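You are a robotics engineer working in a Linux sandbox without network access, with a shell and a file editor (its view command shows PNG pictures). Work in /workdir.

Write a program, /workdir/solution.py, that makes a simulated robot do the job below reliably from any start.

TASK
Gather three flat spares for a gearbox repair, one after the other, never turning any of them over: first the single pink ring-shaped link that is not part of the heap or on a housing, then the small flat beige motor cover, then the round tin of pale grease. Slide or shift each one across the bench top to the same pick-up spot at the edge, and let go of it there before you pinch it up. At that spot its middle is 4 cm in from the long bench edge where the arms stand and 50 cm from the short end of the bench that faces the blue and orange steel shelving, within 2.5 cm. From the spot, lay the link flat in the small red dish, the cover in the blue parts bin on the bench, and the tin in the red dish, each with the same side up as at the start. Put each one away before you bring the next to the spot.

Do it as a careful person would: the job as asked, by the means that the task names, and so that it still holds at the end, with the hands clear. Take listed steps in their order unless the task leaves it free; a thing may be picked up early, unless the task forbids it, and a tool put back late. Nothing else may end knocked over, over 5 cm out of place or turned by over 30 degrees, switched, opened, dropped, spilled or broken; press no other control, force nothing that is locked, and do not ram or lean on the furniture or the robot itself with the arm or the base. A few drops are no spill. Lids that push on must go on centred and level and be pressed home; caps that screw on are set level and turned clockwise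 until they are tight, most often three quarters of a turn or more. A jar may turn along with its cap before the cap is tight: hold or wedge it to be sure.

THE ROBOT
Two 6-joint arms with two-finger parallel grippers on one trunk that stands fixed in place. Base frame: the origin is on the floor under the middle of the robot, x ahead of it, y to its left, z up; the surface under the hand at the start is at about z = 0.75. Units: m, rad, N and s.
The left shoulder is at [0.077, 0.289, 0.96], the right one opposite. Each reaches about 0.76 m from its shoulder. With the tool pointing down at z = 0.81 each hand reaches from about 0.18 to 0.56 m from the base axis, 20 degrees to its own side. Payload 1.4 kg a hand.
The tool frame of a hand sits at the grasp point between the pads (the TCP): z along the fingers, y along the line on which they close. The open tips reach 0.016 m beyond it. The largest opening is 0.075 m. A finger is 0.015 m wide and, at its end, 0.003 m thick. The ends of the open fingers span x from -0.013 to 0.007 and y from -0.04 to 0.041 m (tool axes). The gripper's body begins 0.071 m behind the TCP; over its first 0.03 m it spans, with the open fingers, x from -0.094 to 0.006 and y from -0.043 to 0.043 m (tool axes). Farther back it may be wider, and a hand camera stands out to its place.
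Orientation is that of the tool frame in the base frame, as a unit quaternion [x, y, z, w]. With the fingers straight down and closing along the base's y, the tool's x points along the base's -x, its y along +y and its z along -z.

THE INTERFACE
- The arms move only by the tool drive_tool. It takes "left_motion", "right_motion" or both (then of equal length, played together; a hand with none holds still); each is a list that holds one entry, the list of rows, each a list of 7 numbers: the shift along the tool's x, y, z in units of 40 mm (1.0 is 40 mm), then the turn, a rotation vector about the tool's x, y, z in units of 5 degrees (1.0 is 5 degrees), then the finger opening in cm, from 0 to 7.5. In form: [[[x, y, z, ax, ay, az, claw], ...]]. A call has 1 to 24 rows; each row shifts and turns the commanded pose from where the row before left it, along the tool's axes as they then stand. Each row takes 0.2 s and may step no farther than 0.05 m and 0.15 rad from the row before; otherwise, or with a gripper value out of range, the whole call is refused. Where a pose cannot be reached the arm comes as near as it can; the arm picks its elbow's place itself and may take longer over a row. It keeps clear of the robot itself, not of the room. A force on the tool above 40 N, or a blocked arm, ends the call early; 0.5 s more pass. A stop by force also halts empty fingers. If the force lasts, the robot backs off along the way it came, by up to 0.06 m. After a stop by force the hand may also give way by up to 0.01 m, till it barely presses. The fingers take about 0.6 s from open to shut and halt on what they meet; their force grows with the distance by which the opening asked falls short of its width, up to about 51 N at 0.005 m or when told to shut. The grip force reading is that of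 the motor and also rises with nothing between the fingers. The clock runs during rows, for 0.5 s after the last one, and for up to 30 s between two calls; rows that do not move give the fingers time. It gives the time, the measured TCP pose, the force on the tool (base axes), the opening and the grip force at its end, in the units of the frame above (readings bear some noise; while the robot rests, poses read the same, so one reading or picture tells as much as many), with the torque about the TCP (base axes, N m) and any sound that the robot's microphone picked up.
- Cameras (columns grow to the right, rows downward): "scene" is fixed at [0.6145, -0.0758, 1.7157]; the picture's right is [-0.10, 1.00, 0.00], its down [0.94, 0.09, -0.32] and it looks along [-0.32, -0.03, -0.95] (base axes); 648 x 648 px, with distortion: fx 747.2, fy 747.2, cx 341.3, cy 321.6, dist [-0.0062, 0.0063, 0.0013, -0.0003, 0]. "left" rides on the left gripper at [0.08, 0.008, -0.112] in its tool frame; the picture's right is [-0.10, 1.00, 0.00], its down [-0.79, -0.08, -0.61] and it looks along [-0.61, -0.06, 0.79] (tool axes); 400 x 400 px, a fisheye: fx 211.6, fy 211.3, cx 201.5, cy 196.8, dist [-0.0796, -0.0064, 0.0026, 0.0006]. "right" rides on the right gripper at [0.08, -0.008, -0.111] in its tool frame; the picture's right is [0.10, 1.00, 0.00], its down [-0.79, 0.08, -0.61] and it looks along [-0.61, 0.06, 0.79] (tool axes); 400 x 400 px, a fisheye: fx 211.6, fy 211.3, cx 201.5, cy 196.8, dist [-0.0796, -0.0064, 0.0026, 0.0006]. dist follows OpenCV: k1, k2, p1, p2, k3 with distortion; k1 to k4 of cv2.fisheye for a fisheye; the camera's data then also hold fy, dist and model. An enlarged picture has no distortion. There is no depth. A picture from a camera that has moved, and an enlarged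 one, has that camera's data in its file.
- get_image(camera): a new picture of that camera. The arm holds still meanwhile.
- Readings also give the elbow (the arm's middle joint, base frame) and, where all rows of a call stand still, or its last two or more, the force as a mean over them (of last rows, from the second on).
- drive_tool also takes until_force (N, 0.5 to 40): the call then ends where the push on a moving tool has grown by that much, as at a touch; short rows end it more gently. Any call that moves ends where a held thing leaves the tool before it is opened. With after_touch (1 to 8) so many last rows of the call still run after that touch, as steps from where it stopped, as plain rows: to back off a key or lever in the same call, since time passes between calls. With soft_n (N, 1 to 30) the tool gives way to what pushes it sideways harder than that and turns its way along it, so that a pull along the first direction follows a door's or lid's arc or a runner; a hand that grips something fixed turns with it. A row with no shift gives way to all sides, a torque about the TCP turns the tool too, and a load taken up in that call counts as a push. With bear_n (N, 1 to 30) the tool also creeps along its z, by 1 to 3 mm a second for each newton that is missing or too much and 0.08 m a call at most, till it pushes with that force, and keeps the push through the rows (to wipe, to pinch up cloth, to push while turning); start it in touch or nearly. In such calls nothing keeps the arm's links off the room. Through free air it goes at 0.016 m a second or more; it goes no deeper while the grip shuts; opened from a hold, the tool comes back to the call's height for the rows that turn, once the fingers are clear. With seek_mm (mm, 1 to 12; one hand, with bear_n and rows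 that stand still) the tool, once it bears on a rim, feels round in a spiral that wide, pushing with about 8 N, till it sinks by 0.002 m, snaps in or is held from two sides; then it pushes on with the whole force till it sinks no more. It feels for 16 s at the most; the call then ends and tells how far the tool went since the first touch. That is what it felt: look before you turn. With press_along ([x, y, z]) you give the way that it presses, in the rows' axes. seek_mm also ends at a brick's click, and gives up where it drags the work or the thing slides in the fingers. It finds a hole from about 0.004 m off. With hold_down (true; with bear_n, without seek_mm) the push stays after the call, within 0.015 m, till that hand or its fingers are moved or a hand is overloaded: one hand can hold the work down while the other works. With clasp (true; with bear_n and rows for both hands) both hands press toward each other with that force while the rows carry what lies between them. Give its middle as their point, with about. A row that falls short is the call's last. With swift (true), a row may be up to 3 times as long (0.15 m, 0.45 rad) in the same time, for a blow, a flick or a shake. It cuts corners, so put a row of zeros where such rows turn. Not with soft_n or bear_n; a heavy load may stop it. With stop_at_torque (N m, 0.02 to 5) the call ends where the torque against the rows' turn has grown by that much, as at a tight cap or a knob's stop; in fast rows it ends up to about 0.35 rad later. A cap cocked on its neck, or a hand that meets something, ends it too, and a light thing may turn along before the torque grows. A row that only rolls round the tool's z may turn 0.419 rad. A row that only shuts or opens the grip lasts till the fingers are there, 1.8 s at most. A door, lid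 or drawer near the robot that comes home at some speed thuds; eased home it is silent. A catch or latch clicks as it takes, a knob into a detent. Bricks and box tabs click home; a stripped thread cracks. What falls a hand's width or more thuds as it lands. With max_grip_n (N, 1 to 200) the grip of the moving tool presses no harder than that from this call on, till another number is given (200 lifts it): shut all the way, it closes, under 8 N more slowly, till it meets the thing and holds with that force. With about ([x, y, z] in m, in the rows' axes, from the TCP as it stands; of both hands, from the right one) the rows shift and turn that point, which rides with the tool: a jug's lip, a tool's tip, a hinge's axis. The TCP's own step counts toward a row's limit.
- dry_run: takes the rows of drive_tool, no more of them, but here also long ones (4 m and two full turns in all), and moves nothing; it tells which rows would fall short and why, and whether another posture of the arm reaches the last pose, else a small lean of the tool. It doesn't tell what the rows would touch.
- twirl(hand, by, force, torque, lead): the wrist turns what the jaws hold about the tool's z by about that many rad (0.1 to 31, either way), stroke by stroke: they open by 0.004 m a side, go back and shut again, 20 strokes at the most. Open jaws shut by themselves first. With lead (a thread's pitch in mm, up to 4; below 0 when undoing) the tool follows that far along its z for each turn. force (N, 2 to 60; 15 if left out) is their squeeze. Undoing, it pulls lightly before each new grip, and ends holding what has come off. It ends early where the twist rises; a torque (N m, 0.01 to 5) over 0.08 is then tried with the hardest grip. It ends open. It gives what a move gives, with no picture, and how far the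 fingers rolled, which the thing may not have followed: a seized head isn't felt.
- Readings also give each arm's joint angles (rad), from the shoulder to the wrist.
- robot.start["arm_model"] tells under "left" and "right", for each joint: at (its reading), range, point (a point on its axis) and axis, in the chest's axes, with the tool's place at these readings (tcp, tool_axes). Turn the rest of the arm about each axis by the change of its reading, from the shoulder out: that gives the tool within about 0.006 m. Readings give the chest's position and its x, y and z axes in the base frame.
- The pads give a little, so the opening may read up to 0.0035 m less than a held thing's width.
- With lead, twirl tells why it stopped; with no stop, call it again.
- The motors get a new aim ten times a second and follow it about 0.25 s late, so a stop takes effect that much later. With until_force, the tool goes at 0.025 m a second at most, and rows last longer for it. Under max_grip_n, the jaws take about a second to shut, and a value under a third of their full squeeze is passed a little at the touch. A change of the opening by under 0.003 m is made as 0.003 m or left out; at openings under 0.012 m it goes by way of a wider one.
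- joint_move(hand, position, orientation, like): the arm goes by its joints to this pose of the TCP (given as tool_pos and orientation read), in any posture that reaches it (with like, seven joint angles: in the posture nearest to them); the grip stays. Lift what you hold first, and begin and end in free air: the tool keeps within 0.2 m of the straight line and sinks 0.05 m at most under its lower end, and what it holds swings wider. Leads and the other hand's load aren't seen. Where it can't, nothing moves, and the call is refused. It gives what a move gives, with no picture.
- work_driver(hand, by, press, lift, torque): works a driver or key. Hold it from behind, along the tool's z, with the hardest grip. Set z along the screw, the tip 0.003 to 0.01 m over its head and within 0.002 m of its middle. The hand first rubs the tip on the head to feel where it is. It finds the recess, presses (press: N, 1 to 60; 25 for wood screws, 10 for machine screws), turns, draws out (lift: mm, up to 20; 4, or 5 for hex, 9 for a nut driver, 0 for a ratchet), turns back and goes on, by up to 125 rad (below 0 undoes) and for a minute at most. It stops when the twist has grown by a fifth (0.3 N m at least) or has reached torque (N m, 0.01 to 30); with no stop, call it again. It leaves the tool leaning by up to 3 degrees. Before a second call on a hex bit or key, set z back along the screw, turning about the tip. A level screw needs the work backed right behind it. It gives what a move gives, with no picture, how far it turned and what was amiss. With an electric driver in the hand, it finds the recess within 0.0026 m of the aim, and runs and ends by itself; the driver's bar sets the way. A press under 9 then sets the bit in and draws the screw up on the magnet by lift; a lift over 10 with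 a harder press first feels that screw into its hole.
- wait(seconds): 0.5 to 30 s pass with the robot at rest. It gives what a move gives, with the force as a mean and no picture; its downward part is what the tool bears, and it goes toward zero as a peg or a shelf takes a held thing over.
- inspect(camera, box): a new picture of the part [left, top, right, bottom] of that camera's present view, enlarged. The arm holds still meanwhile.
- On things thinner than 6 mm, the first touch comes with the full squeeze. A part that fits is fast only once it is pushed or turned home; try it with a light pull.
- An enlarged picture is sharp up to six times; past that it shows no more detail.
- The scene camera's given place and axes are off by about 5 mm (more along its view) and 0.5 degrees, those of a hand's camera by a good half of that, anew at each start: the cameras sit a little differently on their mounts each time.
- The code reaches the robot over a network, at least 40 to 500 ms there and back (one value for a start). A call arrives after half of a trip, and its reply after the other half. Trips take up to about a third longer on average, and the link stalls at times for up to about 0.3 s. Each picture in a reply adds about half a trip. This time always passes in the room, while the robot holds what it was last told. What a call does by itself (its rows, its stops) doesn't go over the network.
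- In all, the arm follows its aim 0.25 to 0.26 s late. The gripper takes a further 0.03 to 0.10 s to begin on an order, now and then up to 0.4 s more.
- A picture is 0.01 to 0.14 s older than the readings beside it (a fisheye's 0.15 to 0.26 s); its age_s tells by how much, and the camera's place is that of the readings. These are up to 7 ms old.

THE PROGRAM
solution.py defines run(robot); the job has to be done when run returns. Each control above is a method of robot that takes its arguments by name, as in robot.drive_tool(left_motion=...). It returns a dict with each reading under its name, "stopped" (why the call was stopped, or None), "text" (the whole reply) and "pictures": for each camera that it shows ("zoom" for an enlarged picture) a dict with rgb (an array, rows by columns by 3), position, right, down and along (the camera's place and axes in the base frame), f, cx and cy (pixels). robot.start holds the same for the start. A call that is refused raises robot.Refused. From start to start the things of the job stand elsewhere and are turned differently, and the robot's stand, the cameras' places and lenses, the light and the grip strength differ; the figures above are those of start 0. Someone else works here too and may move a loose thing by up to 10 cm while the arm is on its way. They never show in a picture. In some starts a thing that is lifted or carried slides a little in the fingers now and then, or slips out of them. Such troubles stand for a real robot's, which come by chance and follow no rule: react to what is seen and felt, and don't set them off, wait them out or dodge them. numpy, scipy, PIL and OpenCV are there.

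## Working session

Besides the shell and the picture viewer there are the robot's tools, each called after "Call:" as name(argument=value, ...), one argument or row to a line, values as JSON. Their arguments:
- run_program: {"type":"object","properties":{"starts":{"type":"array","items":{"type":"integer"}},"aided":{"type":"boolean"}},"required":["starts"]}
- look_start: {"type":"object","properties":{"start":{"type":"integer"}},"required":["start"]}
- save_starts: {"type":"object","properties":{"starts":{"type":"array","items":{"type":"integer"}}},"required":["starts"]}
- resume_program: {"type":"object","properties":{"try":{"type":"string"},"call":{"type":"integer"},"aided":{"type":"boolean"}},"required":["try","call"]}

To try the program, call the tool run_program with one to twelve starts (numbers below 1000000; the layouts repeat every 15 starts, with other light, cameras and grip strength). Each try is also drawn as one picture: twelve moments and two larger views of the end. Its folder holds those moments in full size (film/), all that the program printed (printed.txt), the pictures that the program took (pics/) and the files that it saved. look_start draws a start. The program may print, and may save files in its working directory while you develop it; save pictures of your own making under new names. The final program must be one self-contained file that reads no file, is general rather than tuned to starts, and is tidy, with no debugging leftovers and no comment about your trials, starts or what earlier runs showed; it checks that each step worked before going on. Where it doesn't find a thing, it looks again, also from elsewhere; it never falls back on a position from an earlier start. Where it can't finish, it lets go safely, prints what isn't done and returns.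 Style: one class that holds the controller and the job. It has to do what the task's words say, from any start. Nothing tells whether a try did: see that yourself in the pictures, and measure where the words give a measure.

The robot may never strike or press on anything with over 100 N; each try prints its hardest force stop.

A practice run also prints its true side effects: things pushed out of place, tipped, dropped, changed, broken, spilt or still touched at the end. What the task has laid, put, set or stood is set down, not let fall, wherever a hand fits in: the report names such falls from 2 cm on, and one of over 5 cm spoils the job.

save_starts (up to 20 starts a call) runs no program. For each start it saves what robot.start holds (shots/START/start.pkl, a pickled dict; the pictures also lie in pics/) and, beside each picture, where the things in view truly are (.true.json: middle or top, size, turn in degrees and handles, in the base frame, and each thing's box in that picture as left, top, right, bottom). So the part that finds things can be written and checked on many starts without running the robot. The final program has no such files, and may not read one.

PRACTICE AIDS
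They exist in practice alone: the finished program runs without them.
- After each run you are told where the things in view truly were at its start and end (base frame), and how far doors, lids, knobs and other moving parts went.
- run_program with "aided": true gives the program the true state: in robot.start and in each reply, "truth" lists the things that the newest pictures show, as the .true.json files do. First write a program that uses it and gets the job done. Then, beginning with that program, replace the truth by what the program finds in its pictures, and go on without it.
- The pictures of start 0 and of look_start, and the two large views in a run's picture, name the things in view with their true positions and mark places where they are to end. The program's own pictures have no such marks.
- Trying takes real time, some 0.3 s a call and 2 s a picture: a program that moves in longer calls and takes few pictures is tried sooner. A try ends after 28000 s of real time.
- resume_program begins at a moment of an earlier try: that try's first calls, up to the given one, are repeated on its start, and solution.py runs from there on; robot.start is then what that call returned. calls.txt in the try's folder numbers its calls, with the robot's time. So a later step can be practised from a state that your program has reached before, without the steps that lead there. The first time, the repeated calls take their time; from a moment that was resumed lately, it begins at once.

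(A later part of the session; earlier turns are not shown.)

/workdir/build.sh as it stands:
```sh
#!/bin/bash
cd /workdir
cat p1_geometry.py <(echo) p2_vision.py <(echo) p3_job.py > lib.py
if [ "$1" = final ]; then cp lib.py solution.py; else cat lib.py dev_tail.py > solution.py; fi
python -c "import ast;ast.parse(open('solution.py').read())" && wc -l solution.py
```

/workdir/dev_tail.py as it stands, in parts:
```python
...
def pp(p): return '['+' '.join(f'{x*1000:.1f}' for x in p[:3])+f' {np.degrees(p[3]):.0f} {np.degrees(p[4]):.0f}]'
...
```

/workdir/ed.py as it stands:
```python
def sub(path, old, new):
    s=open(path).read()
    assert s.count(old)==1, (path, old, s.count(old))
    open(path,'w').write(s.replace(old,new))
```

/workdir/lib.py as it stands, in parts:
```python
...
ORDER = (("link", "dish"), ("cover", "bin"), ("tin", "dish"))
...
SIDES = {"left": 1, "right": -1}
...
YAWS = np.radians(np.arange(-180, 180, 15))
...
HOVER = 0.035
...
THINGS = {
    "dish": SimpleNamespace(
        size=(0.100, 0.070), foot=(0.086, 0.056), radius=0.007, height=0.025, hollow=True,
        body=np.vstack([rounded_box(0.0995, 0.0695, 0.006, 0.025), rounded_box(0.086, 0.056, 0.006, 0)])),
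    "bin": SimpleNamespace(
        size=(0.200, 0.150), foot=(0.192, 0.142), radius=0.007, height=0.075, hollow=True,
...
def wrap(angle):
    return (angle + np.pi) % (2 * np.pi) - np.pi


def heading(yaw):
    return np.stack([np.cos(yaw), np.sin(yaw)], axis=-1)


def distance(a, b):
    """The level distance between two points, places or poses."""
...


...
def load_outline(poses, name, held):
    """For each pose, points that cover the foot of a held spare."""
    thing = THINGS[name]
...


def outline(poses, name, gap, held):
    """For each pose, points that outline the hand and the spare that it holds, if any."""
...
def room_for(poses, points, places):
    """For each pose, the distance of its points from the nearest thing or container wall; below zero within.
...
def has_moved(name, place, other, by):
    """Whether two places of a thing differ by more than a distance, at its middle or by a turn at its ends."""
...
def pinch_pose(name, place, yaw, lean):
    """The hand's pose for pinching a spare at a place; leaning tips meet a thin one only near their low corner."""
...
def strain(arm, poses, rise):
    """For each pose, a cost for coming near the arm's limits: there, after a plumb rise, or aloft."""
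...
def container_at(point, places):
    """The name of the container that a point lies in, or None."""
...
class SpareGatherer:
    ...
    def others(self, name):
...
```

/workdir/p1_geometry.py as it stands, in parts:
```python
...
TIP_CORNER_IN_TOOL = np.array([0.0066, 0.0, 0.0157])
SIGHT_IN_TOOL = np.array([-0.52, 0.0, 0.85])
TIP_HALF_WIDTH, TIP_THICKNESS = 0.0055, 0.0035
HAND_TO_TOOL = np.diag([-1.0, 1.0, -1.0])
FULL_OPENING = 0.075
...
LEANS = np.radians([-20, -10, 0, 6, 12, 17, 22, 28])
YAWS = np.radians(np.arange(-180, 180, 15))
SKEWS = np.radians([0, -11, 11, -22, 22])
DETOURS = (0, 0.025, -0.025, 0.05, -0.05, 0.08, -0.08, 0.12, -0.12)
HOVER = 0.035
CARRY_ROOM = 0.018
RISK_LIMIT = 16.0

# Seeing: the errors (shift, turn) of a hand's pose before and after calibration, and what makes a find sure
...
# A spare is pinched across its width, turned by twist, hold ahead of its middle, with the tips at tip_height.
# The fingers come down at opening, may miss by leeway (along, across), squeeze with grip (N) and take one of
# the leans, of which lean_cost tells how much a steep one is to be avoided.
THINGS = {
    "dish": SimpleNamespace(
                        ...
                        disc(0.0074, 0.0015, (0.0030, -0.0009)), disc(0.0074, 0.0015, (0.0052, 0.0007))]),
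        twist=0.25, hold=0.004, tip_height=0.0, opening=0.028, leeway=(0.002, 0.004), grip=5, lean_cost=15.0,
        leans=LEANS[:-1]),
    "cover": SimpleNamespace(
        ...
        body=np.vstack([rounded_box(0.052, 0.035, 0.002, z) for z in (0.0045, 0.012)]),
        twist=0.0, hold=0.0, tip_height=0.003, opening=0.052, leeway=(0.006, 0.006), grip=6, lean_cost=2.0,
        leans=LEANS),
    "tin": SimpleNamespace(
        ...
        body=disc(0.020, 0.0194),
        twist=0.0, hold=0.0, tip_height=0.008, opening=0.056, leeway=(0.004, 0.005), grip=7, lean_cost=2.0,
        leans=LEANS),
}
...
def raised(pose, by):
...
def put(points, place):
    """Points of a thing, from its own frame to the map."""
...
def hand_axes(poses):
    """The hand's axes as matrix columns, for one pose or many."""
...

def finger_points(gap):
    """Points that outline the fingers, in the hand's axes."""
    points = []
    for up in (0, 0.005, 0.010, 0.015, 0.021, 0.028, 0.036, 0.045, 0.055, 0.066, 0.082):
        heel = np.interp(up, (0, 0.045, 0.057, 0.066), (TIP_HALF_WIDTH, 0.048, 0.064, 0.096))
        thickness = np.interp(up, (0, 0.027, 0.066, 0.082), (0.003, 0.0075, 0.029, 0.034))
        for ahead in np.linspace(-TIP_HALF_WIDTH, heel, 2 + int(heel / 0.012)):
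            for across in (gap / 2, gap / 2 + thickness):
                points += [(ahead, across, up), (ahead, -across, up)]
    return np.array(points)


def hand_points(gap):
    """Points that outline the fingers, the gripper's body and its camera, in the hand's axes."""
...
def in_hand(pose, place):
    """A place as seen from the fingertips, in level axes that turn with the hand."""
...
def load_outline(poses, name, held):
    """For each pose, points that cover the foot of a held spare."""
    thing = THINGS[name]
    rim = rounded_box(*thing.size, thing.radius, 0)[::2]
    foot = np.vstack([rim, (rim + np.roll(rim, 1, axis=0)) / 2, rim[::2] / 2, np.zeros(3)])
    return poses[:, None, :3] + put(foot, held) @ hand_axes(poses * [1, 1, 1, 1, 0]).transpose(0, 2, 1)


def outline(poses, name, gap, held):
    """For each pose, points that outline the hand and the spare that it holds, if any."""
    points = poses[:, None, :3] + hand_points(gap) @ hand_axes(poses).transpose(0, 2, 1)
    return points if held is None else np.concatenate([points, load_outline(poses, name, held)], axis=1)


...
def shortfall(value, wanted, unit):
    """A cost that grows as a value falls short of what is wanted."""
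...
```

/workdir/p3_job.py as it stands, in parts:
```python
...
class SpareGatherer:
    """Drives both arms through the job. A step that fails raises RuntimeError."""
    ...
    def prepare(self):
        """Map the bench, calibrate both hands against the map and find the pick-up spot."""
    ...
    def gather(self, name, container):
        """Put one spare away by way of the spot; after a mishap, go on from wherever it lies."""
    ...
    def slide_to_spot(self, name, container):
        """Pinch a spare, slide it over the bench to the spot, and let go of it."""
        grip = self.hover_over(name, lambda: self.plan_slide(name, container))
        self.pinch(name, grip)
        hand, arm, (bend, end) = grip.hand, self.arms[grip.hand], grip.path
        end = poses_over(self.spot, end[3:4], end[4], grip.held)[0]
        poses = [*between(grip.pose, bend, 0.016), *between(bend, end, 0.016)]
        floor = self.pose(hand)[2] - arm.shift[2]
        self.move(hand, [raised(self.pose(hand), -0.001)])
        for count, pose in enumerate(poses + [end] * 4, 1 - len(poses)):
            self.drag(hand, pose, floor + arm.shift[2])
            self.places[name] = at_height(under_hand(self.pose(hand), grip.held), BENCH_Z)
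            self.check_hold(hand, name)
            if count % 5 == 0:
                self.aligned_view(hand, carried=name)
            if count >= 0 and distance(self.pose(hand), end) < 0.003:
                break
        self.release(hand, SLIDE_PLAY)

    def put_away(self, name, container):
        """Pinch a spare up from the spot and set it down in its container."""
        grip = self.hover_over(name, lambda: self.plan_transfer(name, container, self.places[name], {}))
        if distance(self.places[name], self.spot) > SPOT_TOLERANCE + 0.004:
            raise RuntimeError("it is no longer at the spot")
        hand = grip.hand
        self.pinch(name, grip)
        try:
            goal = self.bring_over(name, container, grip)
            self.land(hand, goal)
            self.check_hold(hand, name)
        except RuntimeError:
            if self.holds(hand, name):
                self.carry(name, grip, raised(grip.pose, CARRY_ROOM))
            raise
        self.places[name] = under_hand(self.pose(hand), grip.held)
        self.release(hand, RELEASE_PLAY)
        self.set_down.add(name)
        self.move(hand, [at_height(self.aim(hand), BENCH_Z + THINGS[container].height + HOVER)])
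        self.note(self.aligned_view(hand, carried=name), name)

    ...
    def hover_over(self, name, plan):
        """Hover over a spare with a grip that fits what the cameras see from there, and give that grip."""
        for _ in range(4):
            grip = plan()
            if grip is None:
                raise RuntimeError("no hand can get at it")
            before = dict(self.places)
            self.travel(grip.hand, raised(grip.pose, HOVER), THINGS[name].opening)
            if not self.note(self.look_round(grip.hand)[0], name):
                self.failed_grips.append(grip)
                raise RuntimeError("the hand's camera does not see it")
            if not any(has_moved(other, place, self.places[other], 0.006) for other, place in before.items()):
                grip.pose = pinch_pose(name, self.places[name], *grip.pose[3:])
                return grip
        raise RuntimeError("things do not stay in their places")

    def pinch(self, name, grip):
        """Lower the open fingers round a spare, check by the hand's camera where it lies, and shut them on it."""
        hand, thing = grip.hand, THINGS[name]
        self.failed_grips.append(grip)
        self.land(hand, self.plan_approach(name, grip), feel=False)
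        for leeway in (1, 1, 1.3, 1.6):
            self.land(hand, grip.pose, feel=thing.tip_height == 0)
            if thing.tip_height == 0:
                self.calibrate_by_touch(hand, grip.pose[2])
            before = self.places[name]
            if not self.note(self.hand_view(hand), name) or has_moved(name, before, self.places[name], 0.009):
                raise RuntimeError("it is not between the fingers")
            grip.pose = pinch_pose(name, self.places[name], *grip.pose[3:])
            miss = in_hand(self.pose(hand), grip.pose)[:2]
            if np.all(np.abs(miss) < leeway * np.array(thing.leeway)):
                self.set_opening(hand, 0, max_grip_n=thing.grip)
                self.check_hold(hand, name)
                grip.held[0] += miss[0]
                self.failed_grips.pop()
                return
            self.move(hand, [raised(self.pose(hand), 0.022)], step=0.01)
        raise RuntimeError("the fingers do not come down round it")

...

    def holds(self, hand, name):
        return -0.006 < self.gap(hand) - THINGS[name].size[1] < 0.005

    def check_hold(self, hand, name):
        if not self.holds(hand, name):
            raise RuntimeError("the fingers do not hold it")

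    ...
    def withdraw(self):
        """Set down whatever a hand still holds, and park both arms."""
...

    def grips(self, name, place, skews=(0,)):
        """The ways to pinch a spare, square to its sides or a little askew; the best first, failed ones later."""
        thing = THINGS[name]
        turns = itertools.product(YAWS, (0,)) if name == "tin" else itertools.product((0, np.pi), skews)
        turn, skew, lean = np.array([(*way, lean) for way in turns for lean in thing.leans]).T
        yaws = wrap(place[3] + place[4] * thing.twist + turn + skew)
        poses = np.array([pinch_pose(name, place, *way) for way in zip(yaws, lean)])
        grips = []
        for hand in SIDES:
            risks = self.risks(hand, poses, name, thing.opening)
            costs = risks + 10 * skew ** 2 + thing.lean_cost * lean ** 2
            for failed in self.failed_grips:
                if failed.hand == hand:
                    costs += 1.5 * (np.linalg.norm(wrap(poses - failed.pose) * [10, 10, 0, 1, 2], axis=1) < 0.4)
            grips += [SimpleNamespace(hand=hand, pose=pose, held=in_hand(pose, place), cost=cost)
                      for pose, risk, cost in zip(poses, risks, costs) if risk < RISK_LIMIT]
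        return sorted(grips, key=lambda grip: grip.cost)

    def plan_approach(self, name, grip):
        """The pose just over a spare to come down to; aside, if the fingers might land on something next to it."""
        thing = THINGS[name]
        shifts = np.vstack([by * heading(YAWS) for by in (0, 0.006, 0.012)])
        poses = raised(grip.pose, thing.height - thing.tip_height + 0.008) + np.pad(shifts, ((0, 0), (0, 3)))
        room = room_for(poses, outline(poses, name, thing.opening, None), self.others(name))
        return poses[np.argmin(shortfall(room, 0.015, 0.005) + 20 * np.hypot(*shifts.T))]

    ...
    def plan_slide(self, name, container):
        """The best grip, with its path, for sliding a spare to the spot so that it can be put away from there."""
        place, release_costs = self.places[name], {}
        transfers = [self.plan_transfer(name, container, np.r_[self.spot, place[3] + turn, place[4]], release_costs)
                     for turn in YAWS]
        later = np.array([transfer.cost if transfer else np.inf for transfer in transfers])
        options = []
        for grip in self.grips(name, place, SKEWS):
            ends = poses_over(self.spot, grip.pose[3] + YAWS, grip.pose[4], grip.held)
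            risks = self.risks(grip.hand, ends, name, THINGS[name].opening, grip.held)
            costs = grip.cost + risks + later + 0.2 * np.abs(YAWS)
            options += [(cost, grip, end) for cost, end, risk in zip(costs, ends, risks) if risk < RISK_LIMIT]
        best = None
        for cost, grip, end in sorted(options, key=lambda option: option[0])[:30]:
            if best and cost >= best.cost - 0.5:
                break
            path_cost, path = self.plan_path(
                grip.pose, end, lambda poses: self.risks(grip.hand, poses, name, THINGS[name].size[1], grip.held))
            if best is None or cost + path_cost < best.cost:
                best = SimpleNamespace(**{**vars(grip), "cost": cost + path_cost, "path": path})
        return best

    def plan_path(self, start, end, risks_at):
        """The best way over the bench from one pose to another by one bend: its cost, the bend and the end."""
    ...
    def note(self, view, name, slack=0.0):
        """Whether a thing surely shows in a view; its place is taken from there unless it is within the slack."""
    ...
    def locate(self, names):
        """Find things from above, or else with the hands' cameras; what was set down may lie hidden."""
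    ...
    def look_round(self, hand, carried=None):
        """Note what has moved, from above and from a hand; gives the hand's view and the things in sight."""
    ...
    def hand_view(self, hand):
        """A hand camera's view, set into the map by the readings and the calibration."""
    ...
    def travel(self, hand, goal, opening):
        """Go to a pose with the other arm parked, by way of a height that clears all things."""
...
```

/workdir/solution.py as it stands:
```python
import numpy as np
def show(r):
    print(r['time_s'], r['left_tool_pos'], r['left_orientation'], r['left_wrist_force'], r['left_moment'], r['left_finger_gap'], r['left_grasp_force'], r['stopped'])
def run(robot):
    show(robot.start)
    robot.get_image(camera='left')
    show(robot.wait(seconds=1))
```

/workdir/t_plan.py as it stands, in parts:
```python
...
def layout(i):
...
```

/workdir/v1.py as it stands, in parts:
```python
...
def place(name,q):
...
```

```bash
cd /workdir && ./build.sh dev >/dev/null && cat > t_wall.py <<'E'
"""which grips have room when a spare lies near a wall"""
from t_plan import *
rng=np.random.default_rng(int(sys.argv[1])); N=int(sys.argv[2]); mode=sys.argv[3]
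def sample(mode):
    while True:
        i=rng.integers(15); j=J[i]; j.places=dict(P[i]); k=rng.integers(3); n,c=ORDER[k]
        for o,h in ORDER[:k]: j.places[o]=j.places[h]+[0,0,.004,0,0]+np.r_[heading(j.places[h][3])*.022,0,np.pi/2,0]
        if mode=='moved':
            p=j.places[n]+np.r_[rng.uniform(.05,.1)*heading(rng.uniform(-np.pi,np.pi)),0,rng.normal(0,.15),0]; lo,hi=.012,.05
        else:
            s=rng.uniform(.3,1); p=np.r_[j.spot[:2]*(1-s)+s*j.places[c][:2]+rng.normal(0,.03,2),.75,rng.uniform(-3.14,3.14),1]; lo,hi=-.003,.03
        foot=load_outline(np.r_[p[:4],0][None],n,np.array([0,0,0,0,1.]))[0]
        rooms={o:room_for(p[None],foot[None],{o:q})[0] for o,q in j.others(n).items()}; o=min(rooms,key=rooms.get)
        cnt[0]+=rooms[o]>lo and foot[:,0].min()>j.edge[0,0] and not container_at(p,j.places)
        if foot[:,0].min()>j.edge[0,0] and lo<rooms[o]<hi-1e-6 and not container_at(p,j.places): j.places[n]=p; return i,j,n,c,o,rooms[o]
J=[layout(i) for i in range(15)]; P=[dict(j.places) for j in J]; cnt=[0]
def best(j,n,skews,leans,wide):
    th=THINGS[n]; p=j.places[n]; out=-1
    for sk in skews:
        gap=th.opening if abs(sk)<30 else wide
        poses=np.array([pinch_pose(n,p,wrap(p[3]+th.twist+t+np.radians(sk)),np.radians(l)) for t in (YAWS if n=='tin' else (0,np.pi)) for l in leans])
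        room=room_for(poses,outline(poses,n,gap,None),j.others(n))
        for h in SIDES:
            ok=strain(j.arms[h],poses,HOVER)<9
            if ok.any(): out=max(out,room[ok].max())
        if n=='tin': break
    return out*1000
if __name__=='__main__':
  R=[]
  for it in range(N):
    i,j,n,c,o,r=sample(mode); L=[-20,-10,0,6,12,17,22]+([28] if n!='link' else []); w={'link':.046,'cover':.074,'tin':.056}[n]
    a=best(j,n,(0,-11,11,-22,22),L,w); b=max(a,best(j,n,(45,-45,68,-68,90),L,w)); c2=max(a,best(j,n,(0,-11,11,-22,22),[28,35],w)); d=max(b,c2,best(j,n,(45,-45,68,-68,90),[28,35],w))
    R.append((n,o,r*1000,a,b,c2,d))
  print('share of all valid placements',N/cnt[0])
  for n in('link','cover','tin'):
    for o in('bin','dish','cover','tin'):
      for lo,hi in((-3,5),(5,12),(12,20),(20,50)):
        x=np.array([r[3:] for r in R if r[0]==n and r[1]==o and lo<=r[2]<hi])
        if len(x): print(n,'by',o,f'{lo}..{hi} mm n={len(x)} room<2mm: now/+skews/+leans/both',(x<2).sum(axis=0),' room<-3:',(x<-3).sum(axis=0))
E
(python t_wall.py 1 600 moved > view/w1.txt &  python t_wall.py 2 600 slip > view/w2.txt; wait); cat view/w1.txt view/w2.txt
```

```text
share of all valid placements 0.32102728731942215
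link by bin 12..20 mm n=29 room<2mm: now/+skews/+leans/both [12  5  8  2]  room<-3: [11  4  8  0]
link by bin 20..50 mm n=112 room<2mm: now/+skews/+leans/both [13  5  3  1]  room<-3: [7 3 1 1]
link by dish 12..20 mm n=33 room<2mm: now/+skews/+leans/both [2 2 0 0]  room<-3: [2 2 0 0]
link by dish 20..50 mm n=60 room<2mm: now/+skews/+leans/both [1 0 1 0]  room<-3: [0 0 0 0]
link by cover 12..20 mm n=14 room<2mm: now/+skews/+leans/both [0 0 0 0]  room<-3: [0 0 0 0]
link by cover 20..50 mm n=39 room<2mm: now/+skews/+leans/both [0 0 0 0]  room<-3: [0 0 0 0]
link by tin 20..50 mm n=3 room<2mm: now/+skews/+leans/both [0 0 0 0]  room<-3: [0 0 0 0]
cover by bin 12..20 mm n=2 room<2mm: now/+skews/+leans/both [0 0 0 0]  room<-3: [0 0 0 0]
cover by bin 20..50 mm n=8 room<2mm: now/+skews/+leans/both [0 0 0 0]  room<-3: [0 0 0 0]
cover by dish 12..20 mm n=30 room<2mm: now/+skews/+leans/both [0 0 0 0]  room<-3: [0 0 0 0]
cover by dish 20..50 mm n=77 room<2mm: now/+skews/+leans/both [0 0 0 0]  room<-3: [0 0 0 0]
cover by tin 12..20 mm n=23 room<2mm: now/+skews/+leans/both [0 0 0 0]  room<-3: [0 0 0 0]
cover by tin 20..50 mm n=50 room<2mm: now/+skews/+leans/both [0 0 0 0]  room<-3: [0 0 0 0]
tin by dish 12..20 mm n=19 room<2mm: now/+skews/+leans/both [0 0 0 0]  room<-3: [0 0 0 0]
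tin by dish 20..50 mm n=101 room<2mm: now/+skews/+leans/both [0 0 0 0]  room<-3: [0 0 0 0]
share of all valid placements 0.4807692307692308
link by bin 12..20 mm n=1 room<2mm: now/+skews/+leans/both [1 1 1 1]  room<-3: [1 1 1 1]
link by dish -3..5 mm n=44 room<2mm: now/+skews/+leans/both [24  9 23  8]  room<-3: [12  1 12  1]
link by dish 5..12 mm n=42 room<2mm: now/+skews/+leans/both [11  1 10  1]  room<-3: [3 0 3 0]
link by dish 12..20 mm n=51 room<2mm: now/+skews/+leans/both [2 2 0 0]  room<-3: [2 2 0 0]
link by dish 20..50 mm n=51 room<2mm: now/+skews/+leans/both [0 0 0 0]  room<-3: [0 0 0 0]
link by cover -3..5 mm n=21 room<2mm: now/+skews/+leans/both [11  0 11  0]  room<-3: [4 0 4 0]
link by cover 5..12 mm n=25 room<2mm: now/+skews/+leans/both [4 0 3 0]  room<-3: [0 0 0 0]
link by cover 12..20 mm n=23 room<2mm: now/+skews/+leans/both [0 0 0 0]  room<-3: [0 0 0 0]
link by cover 20..50 mm n=19 room<2mm: now/+skews/+leans/both [0 0 0 0]  room<-3: [0 0 0 0]
link by tin -3..5 mm n=3 room<2mm: now/+skews/+leans/both [1 0 1 0]  room<-3: [0 0 0 0]
link by tin 5..12 mm n=2 room<2mm: now/+skews/+leans/both [0 0 0 0]  room<-3: [0 0 0 0]
link by tin 12..20 mm n=6 room<2mm: now/+skews/+leans/both [0 0 0 0]  room<-3: [0 0 0 0]
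link by tin 20..50 mm n=5 room<2mm: now/+skews/+leans/both [0 0 0 0]  room<-3: [0 0 0 0]
cover by bin -3..5 mm n=26 room<2mm: now/+skews/+leans/both [11  1 10  0]  room<-3: [9 0 8 0]
cover by bin 5..12 mm n=31 room<2mm: now/+skews/+leans/both [11  1 11  0]  room<-3: [10  0  9  0]
cover by bin 12..20 mm n=22 room<2mm: now/+skews/+leans/both [5 0 5 0]  room<-3: [3 0 3 0]
cover by bin 20..50 mm n=33 room<2mm: now/+skews/+leans/both [1 0 0 0]  room<-3: [0 0 0 0]
cover by dish -3..5 mm n=1 room<2mm: now/+skews/+leans/both [1 1 1 0]  room<-3: [0 0 0 0]
cover by dish 5..12 mm n=3 room<2mm: now/+skews/+leans/both [0 0 0 0]  room<-3: [0 0 0 0]
cover by dish 12..20 mm n=3 room<2mm: now/+skews/+leans/both [1 0 0 0]  room<-3: [0 0 0 0]
cover by dish 20..50 mm n=2 room<2mm: now/+skews/+leans/both [0 0 0 0]  room<-3: [0 0 0 0]
tin by dish -3..5 mm n=48 room<2mm: now/+skews/+leans/both [0 0 0 0]  room<-3: [0 0 0 0]
tin by dish 5..12 mm n=42 room<2mm: now/+skews/+leans/both [0 0 0 0]  room<-3: [0 0 0 0]
tin by dish 12..20 mm n=45 room<2mm: now/+skews/+leans/both [0 0 0 0]  room<-3: [0 0 0 0]
tin by dish 20..50 mm n=51 room<2mm: now/+skews/+leans/both [0 0 0 0]  room<-3: [0 0 0 0]
```

```bash
cd /workdir && cp p1_geometry.py p1_v1.py && cp p3_job.py p3_v1.py && python - <<'E'
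from ed import sub
g='p1_geometry.py'; j='p3_job.py'
sub(g,"SKEWS = np.radians([0, -11, 11, -22, 22])\n","SKEWS = np.radians([0, -11, 11, -22, 22, -45, 45, -68, 68, 90])\nSLIGHT_SKEW = np.radians(30)\n")
sub(g,"SIGHT_IN_TOOL = np.array([-0.52, 0.0, 0.85])\n","SIGHT_IN_TOOL = np.array([-0.52, 0.0, 0.85])\nSIGHT_LINE = np.linspace([0, 0, 0.003], [-0.078, 0, 0.128], 25)\n")
sub(g,"""# The fingers come down at opening, may miss by leeway (along, across), squeeze with grip (N) and take one of
# the leans, of which lean_cost tells how much a steep one is to be avoided.
""","""# The fingers come down at an opening (about square to it, far askew), may miss by leeway (along, across) and
# squeeze with grip (N). lean_cost and max_lean tell how much a steep lean is to be avoided.
""")
sub(g,"""        twist=0.25, hold=0.004, tip_height=0.0, opening=0.028, leeway=(0.002, 0.004), grip=5, lean_cost=15.0,
        leans=LEANS[:-1]),""","""        twist=0.25, hold=0.004, tip_height=0.0, openings=(0.028, 0.046), leeway=(0.002, 0.004), grip=5,
        lean_cost=15.0, max_lean=0.39),""")
sub(g,"""        twist=0.0, hold=0.0, tip_height=0.003, opening=0.052, leeway=(0.006, 0.006), grip=6, lean_cost=2.0,
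        leans=LEANS),""","""        twist=0.0, hold=0.0, tip_height=0.003, openings=(0.052, 0.074), leeway=(0.006, 0.006), grip=6,
        lean_cost=2.0, max_lean=0.5),""")
sub(g,"""        twist=0.0, hold=0.0, tip_height=0.008, opening=0.056, leeway=(0.004, 0.005), grip=7, lean_cost=2.0,
        leans=LEANS),""","""        twist=0.0, hold=0.0, tip_height=0.008, openings=(0.056, 0.056), leeway=(0.004, 0.005), grip=7,
        lean_cost=2.0, max_lean=0.5),""")
old=open(j).read(); a=old.index('    def grips(self'); b=old.index('    def plan_approach')
sub(j,old[a:b],'''    def grips(self, name, place, skews=(0,)):
        """The ways to pinch a spare, square to its sides or askew; the best first, failed and blind ones later."""
        thing, grips = THINGS[name], []
        turns, skews = (YAWS, (0,)) if name == "tin" else ((0, np.pi), skews)
        for skew, hand in itertools.product(skews, SIDES):
            yaws, awkward = wrap(place[3] + place[4] * thing.twist + skew + turns), abs(skew) > SLIGHT_SKEW
            poses = np.array([pinch_pose(name, place, yaw, lean) for yaw in yaws for lean in LEANS])
            opening, leans = thing.openings[int(awkward)], poses[:, 4]
            risks = self.risks(hand, poses, name, opening)
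            blinds = room_for(poses, at_poses(poses, SIGHT_LINE), self.others(name)) < 0.003
            costs = (risks + 4 * blinds + (AWKWARD_COST if awkward else 10 * skew ** 2)
                     + thing.lean_cost * leans ** 2 + shortfall(-leans, -thing.max_lean, 0.05))
            for failed in self.failed_grips:
                if failed.hand == hand:
                    costs += 1.5 * (np.linalg.norm(wrap(poses - failed.pose) * [10, 10, 0, 1, 2], axis=1) < 0.4)
            grips += [SimpleNamespace(hand=hand, pose=pose, held=in_hand(pose, place), opening=opening, blind=blind,
                                      cost=cost)
                      for pose, risk, blind, cost in zip(poses, risks, blinds, costs) if risk < RISK_LIMIT]
        return sorted(grips, key=lambda grip: grip.cost)

''')
sub(g,"RISK_LIMIT = 16.0\n","RISK_LIMIT, AWKWARD_COST = 16.0, 5.0\n")
sub(g,'''def outline(poses, name, gap, held):
    """For each pose, points that outline the hand and the spare that it holds, if any."""
    points = poses[:, None, :3] + hand_points(gap) @ hand_axes(poses).transpose(0, 2, 1)
''','''def outline(poses, name, gap, held):
    """For each pose, points that outline the hand and the spare that it holds, if any."""
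    points = at_poses(poses, hand_points(gap))
''')
sub(g,"    return poses[:, None, :3] + put(foot, held) @ hand_axes(poses * [1, 1, 1, 1, 0]).transpose(0, 2, 1)\n","    return at_poses(poses * [1, 1, 1, 1, 0], put(foot, held))\n")
sub(g,'''def finger_points(gap):''','''def at_poses(poses, points):
    """For each pose, where points that are given in the hand's axes lie in the map."""
    return poses[:, None, :3] + points @ hand_axes(poses).transpose(0, 2, 1)


def finger_points(gap):''')
sub(j,"self.travel(grip.hand, raised(grip.pose, HOVER), THINGS[name].opening)","self.travel(grip.hand, raised(grip.pose, HOVER), grip.opening)")
sub(j,"outline(poses, name, thing.opening, None)","outline(poses, name, grip.opening, None)")
sub(j,"risks = self.risks(grip.hand, ends, name, THINGS[name].opening, grip.held)","risks = self.risks(grip.hand, ends, name, grip.opening, grip.held)")
sub(j,"""            path_cost, path = self.plan_path(
                grip.pose, end, lambda poses: self.risks(grip.hand, poses, name, THINGS[name].size[1], grip.held))
""","""            path_cost, path = self.plan_path(
                grip.pose, end, lambda poses: self.risks(grip.hand, poses, name, grip.opening - 0.014, grip.held))
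""")
sub(j,'''    def holds(self, hand, name):
        return -0.006 < self.gap(hand) - THINGS[name].size[1] < 0.005

    def check_hold(self, hand, name):
        if not self.holds(hand, name):
''','''    def holds(self, name, grip):
        return THINGS[name].size[1] - 0.006 < self.gap(grip.hand) < grip.opening - 0.007

    def check_hold(self, name, grip):
        if not self.holds(name, grip):
''')
s=open(j).read().replace("self.check_hold(hand, name)","self.check_hold(name, grip)").replace("self.holds(hand, name)","self.holds(name, grip)"); open(j,'w').write(s)
E
grep -n "\.opening\b\|\.leans" p3_job.py | grep -v "arm\." ; ./build.sh dev; cat > t_wall2.py <<'E'
"""planner's choice when a spare lies near a wall"""
import sys
from t_wall import *
R=[]
for it in range(N):
    i,j,n,c,o,r=sample(mode)
    if n=='tin' or r>.03: continue
    g=j.plan_slide(n,c)
    if g is None: print(i,n,o,f'{r*1000:.0f} NO PLAN',pp(j.places[n])); R.append(1); continue
    room=room_for(g.pose[None],outline(g.pose[None],n,g.opening,None),j.others(n))[0]
    R.append(room<0.001)
    if room<0.002 or g.blind or g.opening!=THINGS[n].openings[0] or g.pose[4]>THINGS[n].max_lean: print(i,n,o,f'{r*1000:.0f}',g.hand,pp(g.pose),f'skew {np.degrees(wrap(2*(g.pose[3]-j.places[n][3]-THINGS[n].twist))/2):.0f} room {room*1000:.0f} cost {g.cost:.1f} strain {strain(j.arms[g.hand],g.pose[None],HOVER)[0]:.1f}','BLIND' if g.blind else '',flush=True)
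print(len(R),sum(R))
E
(timeout 500 python t_wall2.py 1 260 moved > view/w1.txt &  timeout 500 python t_wall2.py 2 110 slip > view/w2.txt; wait); cat view/w1.txt; echo; cat view/w2.txt
```

```text
127:            self.travel(grip.hand, raised(grip.pose, HOVER), grip.opening)
169:        return THINGS[name].size[1] - 0.006 < self.gap(grip.hand) < grip.opening - 0.007
187:            if self.gap(hand) > self.arms[hand].opening - 0.004:
245:        room = room_for(poses, outline(poses, name, grip.opening, None), self.others(name))
292:            risks = self.risks(grip.hand, ends, name, grip.opening, grip.held)
300:                grip.pose, end, lambda poses: self.risks(grip.hand, poses, name, grip.opening - 0.014, grip.held))
555:        self.arms[hand].opening = min(opening, FULL_OPENING)
579:        self.arms[hand].opening = opening
1391 solution.py
11 link bin 26 right [455 -207 115 -20] skew 68 room 12 cost 11.7 strain 0.0 
6 link dish 16 right [540 8 7 28] skew 11 room 8 cost 15.2 strain 0.2 
6 link bin 18 left [517 -28 -43 28] skew -45 room 7 cost 19.7 strain 0.0 
9 link bin 19 right [487 -59 136 -10] skew -90 room 10 cost 10.8 strain 0.6 
10 link bin 15 right [387 -251 20 28] skew 68 room -7 cost 46.3 strain 0.0 
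4 link bin 15 right [402 -187 8 28] skew -22 room 3 cost 19.1 strain 0.0 
6 link bin 25 left [558 -12 -28 28] skew -11 room -4 cost 31.1 strain 3.6 
6 link dish 15 left [544 5 -8 28] skew 11 room 7 cost 15.5 strain 0.0 
6 link bin 23 left [524 -19 -37 28] skew -11 room 4 cost 17.2 strain 0.0 
10 link bin 24 right [376 -250 1 28] skew 22 room 5 cost 17.2 strain 0.0 
1 link bin 19 right [514 -98 117 6] skew -11 room 13 cost 10.8 strain 0.5 BLIND
9 link bin 20 left [516 0 -61 22] skew -90 room 9 cost 17.2 strain 0.5 
2 link bin 20 right [501 -133 -4 28] skew 11 room 5 cost 14.8 strain 0.0 
11 link bin 13 right [473 -192 121 -20] skew 68 room 3 cost 15.5 strain 0.0 
14 cover tin 16 left [263 91 -76 -20] skew 90 room 6 cost 10.2 strain 0.0 
4 link bin 29 right [387 -190 37 22] skew 0 room 1 cost 11.5 strain 0.0 
9 link dish 26 left [529 13 -78 28] skew 68 room 13 cost 21.5 strain 0.1 BLIND
2 link bin 22 right [569 -78 -11 28] skew 0 room -6 cost 27.9 strain 0.0 
129 3

2 link dish 11 left [500 32 1 17] skew 11 room 1 cost 11.6 strain 0.0 
12 cover dish 16 left [391 -56 -13 28] skew 11 room 2 cost 7.6 strain 0.0 
8 link dish 6 right [453 75 35 22] skew -11 room -5 cost 19.2 strain 0.0 
3 link dish 9 right [386 -97 -9 6] skew -22 room -3 cost 15.1 strain 0.0 
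0 link dish 1 left [432 -6 -15 22] skew 0 room -2 cost 16.4 strain 0.0 
5 link dish 6 left [401 91 -113 17] skew -22 room -4 cost 18.9 strain 0.0 
3 cover bin 14 right [430 -186 75 -20] skew 68 room 9 cost 8.8 strain 0.0 
3 link dish 6 right [362 -87 126 -10] skew -0 room -2 cost 12.8 strain 0.0 
11 link cover 6 right [404 -3 100 0] skew -68 room 20 cost 9.9 strain 0.0 
1 link dish 3 right [435 -8 144 -10] skew -0 room -1 cost 13.9 strain 0.5 
14 cover bin 7 right [490 -151 27 28] skew -11 room 2 cost 15.6 strain 0.0 
8 cover bin -2 right [408 -65 139 -20] skew -90 room 18 cost 14.6 strain 0.0 BLIND
10 link dish 3 right [401 -62 104 6] skew 0 room -5 cost 17.5 strain 0.0 
6 link dish -1 left [490 61 3 22] skew 22 room 2 cost 14.8 strain 0.0 
2 cover bin 9 right [495 -150 -0 28] skew -68 room 10 cost 6.8 strain 0.0 
5 link tin -1 left [346 99 -36 0] skew 11 room 0 cost 16.1 strain 0.0 
6 link cover -2 left [425 58 -27 12] skew -68 room 11 cost 16.8 strain 0.0 BLIND
70 9
```

```bash
cd /workdir && python - <<'E'
from ed import sub
j='p3_job.py'
sub(j,"            if not self.note(self.look_round(grip.hand)[0], name):\n","            if not (self.note(self.look_round(grip.hand)[0], name) or grip.blind):\n")
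sub(j,"""            before = self.places[name]
            if not self.note(self.hand_view(hand), name) or has_moved(name, before, self.places[name], 0.009):
""","""            before, seen = self.places[name], self.note(self.hand_view(hand), name)
            if not (seen or grip.blind) or has_moved(name, before, self.places[name], 0.009):
""")
E
./build.sh dev; cat > exp_skew.py <<'E'

def job(j):
    global SKEWS
    j.prepare(); home=j.spot.copy(); k=0
    for name,cont in ORDER[:2]:
        for sk in (45,-68,90,-45,68):
            SKEWS=np.radians([sk]); j.withdraw(); j.locate({name}); j.failed_grips=[]
            j.spot=home+[0.0,-0.09*(k%2==0),0]+[0.04*(k%2==0),0,0]; k+=1
            try: j.slide_to_spot(name,cont); out='ok'
            except RuntimeError as e: out=str(e)[:60]
            j.withdraw(); j.locate({name})
            print(name,sk,out,f'{distance(j.places[name],j.spot)*1000:.0f} tilt {TRUE[name][4]:.0f}')
        if name=='link':
            SKEWS=np.radians([0,-11,11,-22,22]); j.spot=home; j.gather(name,cont)
SpareGatherer.run=job
E
cat exp_skew.py >> solution.py
```

```text
1391 solution.py
```

Call:
run_program(
  starts=[182,187,188,189],
  aided=true,
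)

```text
start 182: the program ran to its end; ended at 621 s after 471 calls; force stops 0; side effects: none; picture: runs/029_start182/film.png
truly, at the start (base frame, m): crank link middle [0.466, -0.073, 0.752], turned -53.0 degrees; bare bench strip top [0.445, 0.3, 0.75], turned 90.0 degrees; reject dish top [0.535, 0.091, 0.754], turned 3.0 degrees; motor cover middle [0.383, 0.011, 0.756], turned -143.0 degrees; pin bin top [0.606, -0.209, 0.754], turned 1.0 degrees; grease tin middle [0.385, 0.112, 0.76], turned -42.0 degrees; pin bin middle [0.606, -0.209, 0.787], turned 1.0 degrees; reject dish middle [0.535, 0.091, 0.762], turned 3.0 degrees
truly, at the end (base frame, m): crank link middle [0.507, 0.093, 0.756], turned 67.0 degrees; bare bench strip top [0.445, 0.3, 0.75], turned 90.0 degrees; reject dish top [0.535, 0.091, 0.754], turned 3.0 degrees; motor cover middle [0.345, -0.037, 0.756], turned -128.0 degrees; pin bin top [0.606, -0.209, 0.754], turned 1.0 degrees; grease tin middle [0.385, 0.112, 0.76], turned -42.0 degrees
truly, parts that move: contact arm turns from -4 (shut) to 100 (open) degrees: 100 at the start, 100 to 100 on the way, 100 at the end
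link 45 it is not between the fingers 53 tilt 0
link -68 ok 4 tilt 0
link 90 the right hand stopped (stopped in row 2 (right hand): the h 96 tilt 0
link -45 ok 3 tilt 0
link 68 ok 2 tilt 0
cover 45 ok 4 tilt 0
cover -68 ok 11 tilt 0
cover 90 ok 3 tilt 0
cover -45 ok 5 tilt 0
cover 68 ok 11 tilt 0

start 187: the program ran to its end; ended at 178 s after 137 calls; force stops 0; side effects: none; picture: runs/029_start187/film.png
truly, at the start (base frame, m): crank link middle [0.436, -0.006, 0.752], turned 150.0 degrees; bare bench strip top [0.395, 0.3, 0.75], turned 90.0 degrees; reject dish top [0.494, 0.077, 0.754], turned 21.0 degrees; motor cover middle [0.34, 0.055, 0.756], turned -74.0 degrees; pin bin top [0.615, -0.157, 0.754], turned 97.0 degrees; grease tin middle [0.334, 0.164, 0.76], turned 25.0 degrees; reject dish middle [0.494, 0.077, 0.762], turned 21.0 degrees; pin bin middle [0.615, -0.157, 0.787], turned 97.0 degrees; marker pen middle [0.66, 0.03, 0.759], turned 102.0 degrees
truly, at the end (base frame, m): crank link middle [0.601, -0.025, 0.752], turned -116.0 degrees; bare bench strip top [0.395, 0.3, 0.75], turned 90.0 degrees; reject dish top [0.494, 0.077, 0.754], turned 21.0 degrees; motor cover middle [0.34, 0.055, 0.756], turned -74.0 degrees; pin bin top [0.615, -0.157, 0.754], turned 97.0 degrees; grease tin middle [0.334, 0.164, 0.76], turned 25.0 degrees; bare housing middle [0.611, 0.446, 0.761], turned 81.0 degrees
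link 45 the fingers do not hold it 170 tilt 0
link -68 the fingers do not hold it 300 tilt 0
link 90 no hand can get at it 281 tilt 0
link -45 no hand can get at it 300 tilt 0
link 68 no hand can get at it 281 tilt 0
Trouble with the link: no hand can get at it.
Trouble with the link: no hand can get at it.
Trouble with the link: no hand can get at it.
Trouble with the link: no hand can get at it.
Trouble with the link: no hand can get at it.
Trouble with the link: no hand can get at it.
Trouble with the link: no hand can get at it.
Trouble with the link: no hand can get at it.
Trouble with the link: no hand can get at it.
Trouble with the link: no hand can get at it.
Trouble with the link: no hand can get at it.
Trouble with the link: no hand can get at it.
Traceback (most recent call last):
  File "solution.py", line 1386, in run
    try: j.run()
         ~~~~~^^
  File "solution.py", line 1405, in job
    SKEWS=np.radians([0,-11,11,-22,22]); j.spot=home; j.gather(name,cont)
                                                      ~~~~~~~~^^^^^^^^^^^
  File "solution.py", line 1353, in g
    try: return f(self,*a,**k)
                ~^^^^^^^^^^^^^
  File "solution.py", line 741, in gather
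    raise RuntimeError(f"the {name} did not get into the {container}")
RuntimeError: the link did not get into the dish

start 188: the program ran to its end; ended at 455 s after 315 calls; force stops 0; side effects: none; picture: runs/029_start188/film.png
truly, at the start (base frame, m): crank link middle [0.37, -0.091, 0.752], turned -95.0 degrees; bare bench strip top [0.345, 0.3, 0.75], turned 90.0 degrees; reject dish top [0.455, 0.132, 0.754], turned 29.0 degrees; motor cover middle [0.265, 0.083, 0.756], turned 77.0 degrees; pin bin top [0.511, -0.14, 0.754], turned -84.0 degrees; grease tin middle [0.312, 0.195, 0.76], turned 73.0 degrees; pin bin middle [0.511, -0.14, 0.787], turned -84.0 degrees; reject dish middle [0.455, 0.132, 0.762], turned 29.0 degrees; marker pen middle [0.61, 0.03, 0.759], turned 102.0 degrees; rubber stamp middle [0.65, -0.32, 0.789], turned -180.0 degrees
truly, at the end (base frame, m): crank link middle [0.476, 0.145, 0.756], turned -90.0 degrees; bare bench strip top [0.345, 0.3, 0.75], turned 90.0 degrees; reject dish top [0.455, 0.132, 0.754], turned 29.0 degrees; motor cover middle [0.258, -0.147, 0.756], turned 88.0 degrees; pin bin top [0.513, -0.14, 0.754], turned -84.0 degrees; grease tin middle [0.312, 0.195, 0.76], turned 73.0 degrees; bare housing middle [0.561, 0.446, 0.761], turned 81.0 degrees; ink pad middle [0.575, -0.425, 0.758], turned 90.0 degrees
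link 45 the fingers do not hold it 92 tilt 0
link -68 no hand can get at it 140 tilt 0
link 90 no hand can get at it 92 tilt 0
link -45 no hand can get at it 140 tilt 0
link 68 no hand can get at it 92 tilt 0
cover 45 ok 11 tilt 0
cover -68 the hand's camera does not see it 58 tilt 0
cover 90 ok 0 tilt 0
cover -45 ok 4 tilt 0
cover 68 the right hand stopped (stopped in row 2 (right hand): the h 99 tilt 0

start 189: the program ran to its end; ended at 687 s after 569 calls; force stops 0; side effects: none; picture: runs/029_start189/film.png
truly, at the start (base frame, m): crank link middle [0.45, 0.001, 0.752], turned 6.0 degrees; bare bench strip top [0.395, 0.35, 0.75], turned 90.0 degrees; reject dish top [0.493, 0.095, 0.754], turned 114.0 degrees; motor cover middle [0.403, 0.184, 0.756], turned 95.0 degrees; pin bin top [0.603, -0.123, 0.754], turned -106.0 degrees; grease tin middle [0.396, 0.282, 0.76], turned 78.0 degrees; reject dish middle [0.493, 0.095, 0.762], turned 114.0 degrees; pin bin middle [0.603, -0.123, 0.787], turned -106.0 degrees; marker pen middle [0.66, 0.08, 0.759], turned 102.0 degrees
truly, at the end (base frame, m): crank link middle [0.489, 0.12, 0.756], turned -5.0 degrees; bare bench strip top [0.395, 0.35, 0.75], turned 90.0 degrees; reject dish top [0.493, 0.095, 0.754], turned 114.0 degrees; motor cover middle [0.29, -0.012, 0.756], turned 76.0 degrees; pin bin top [0.603, -0.123, 0.754], turned -106.0 degrees; grease tin middle [0.396, 0.282, 0.76], turned 78.0 degrees; bare housing middle [0.611, 0.496, 0.761], turned 81.0 degrees
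truly, parts that move: zero key slides from 0 (shut) to 2 (open) mm: -0 at the start, -0 to -0 on the way, -0 at the end
link 45 ok 11 tilt 0
link -68 ok 3 tilt 0
link 90 ok 11 tilt 0
link -45 ok 3 tilt 1
link 68 the fingers do not hold it 112 tilt 0
Trouble with the link: the left hand stopped (stopped in row 14 (left hand): the held thing left the tool; the commanded pose is now the measured one).
cover 45 ok 2 tilt 0
cover -68 ok 13 tilt 0
cover 90 ok 5 tilt 0
cover -45 ok 8 tilt 0
cover 68 the right hand stopped (stopped in row 2 (right hand): the h 13 tilt 0
```

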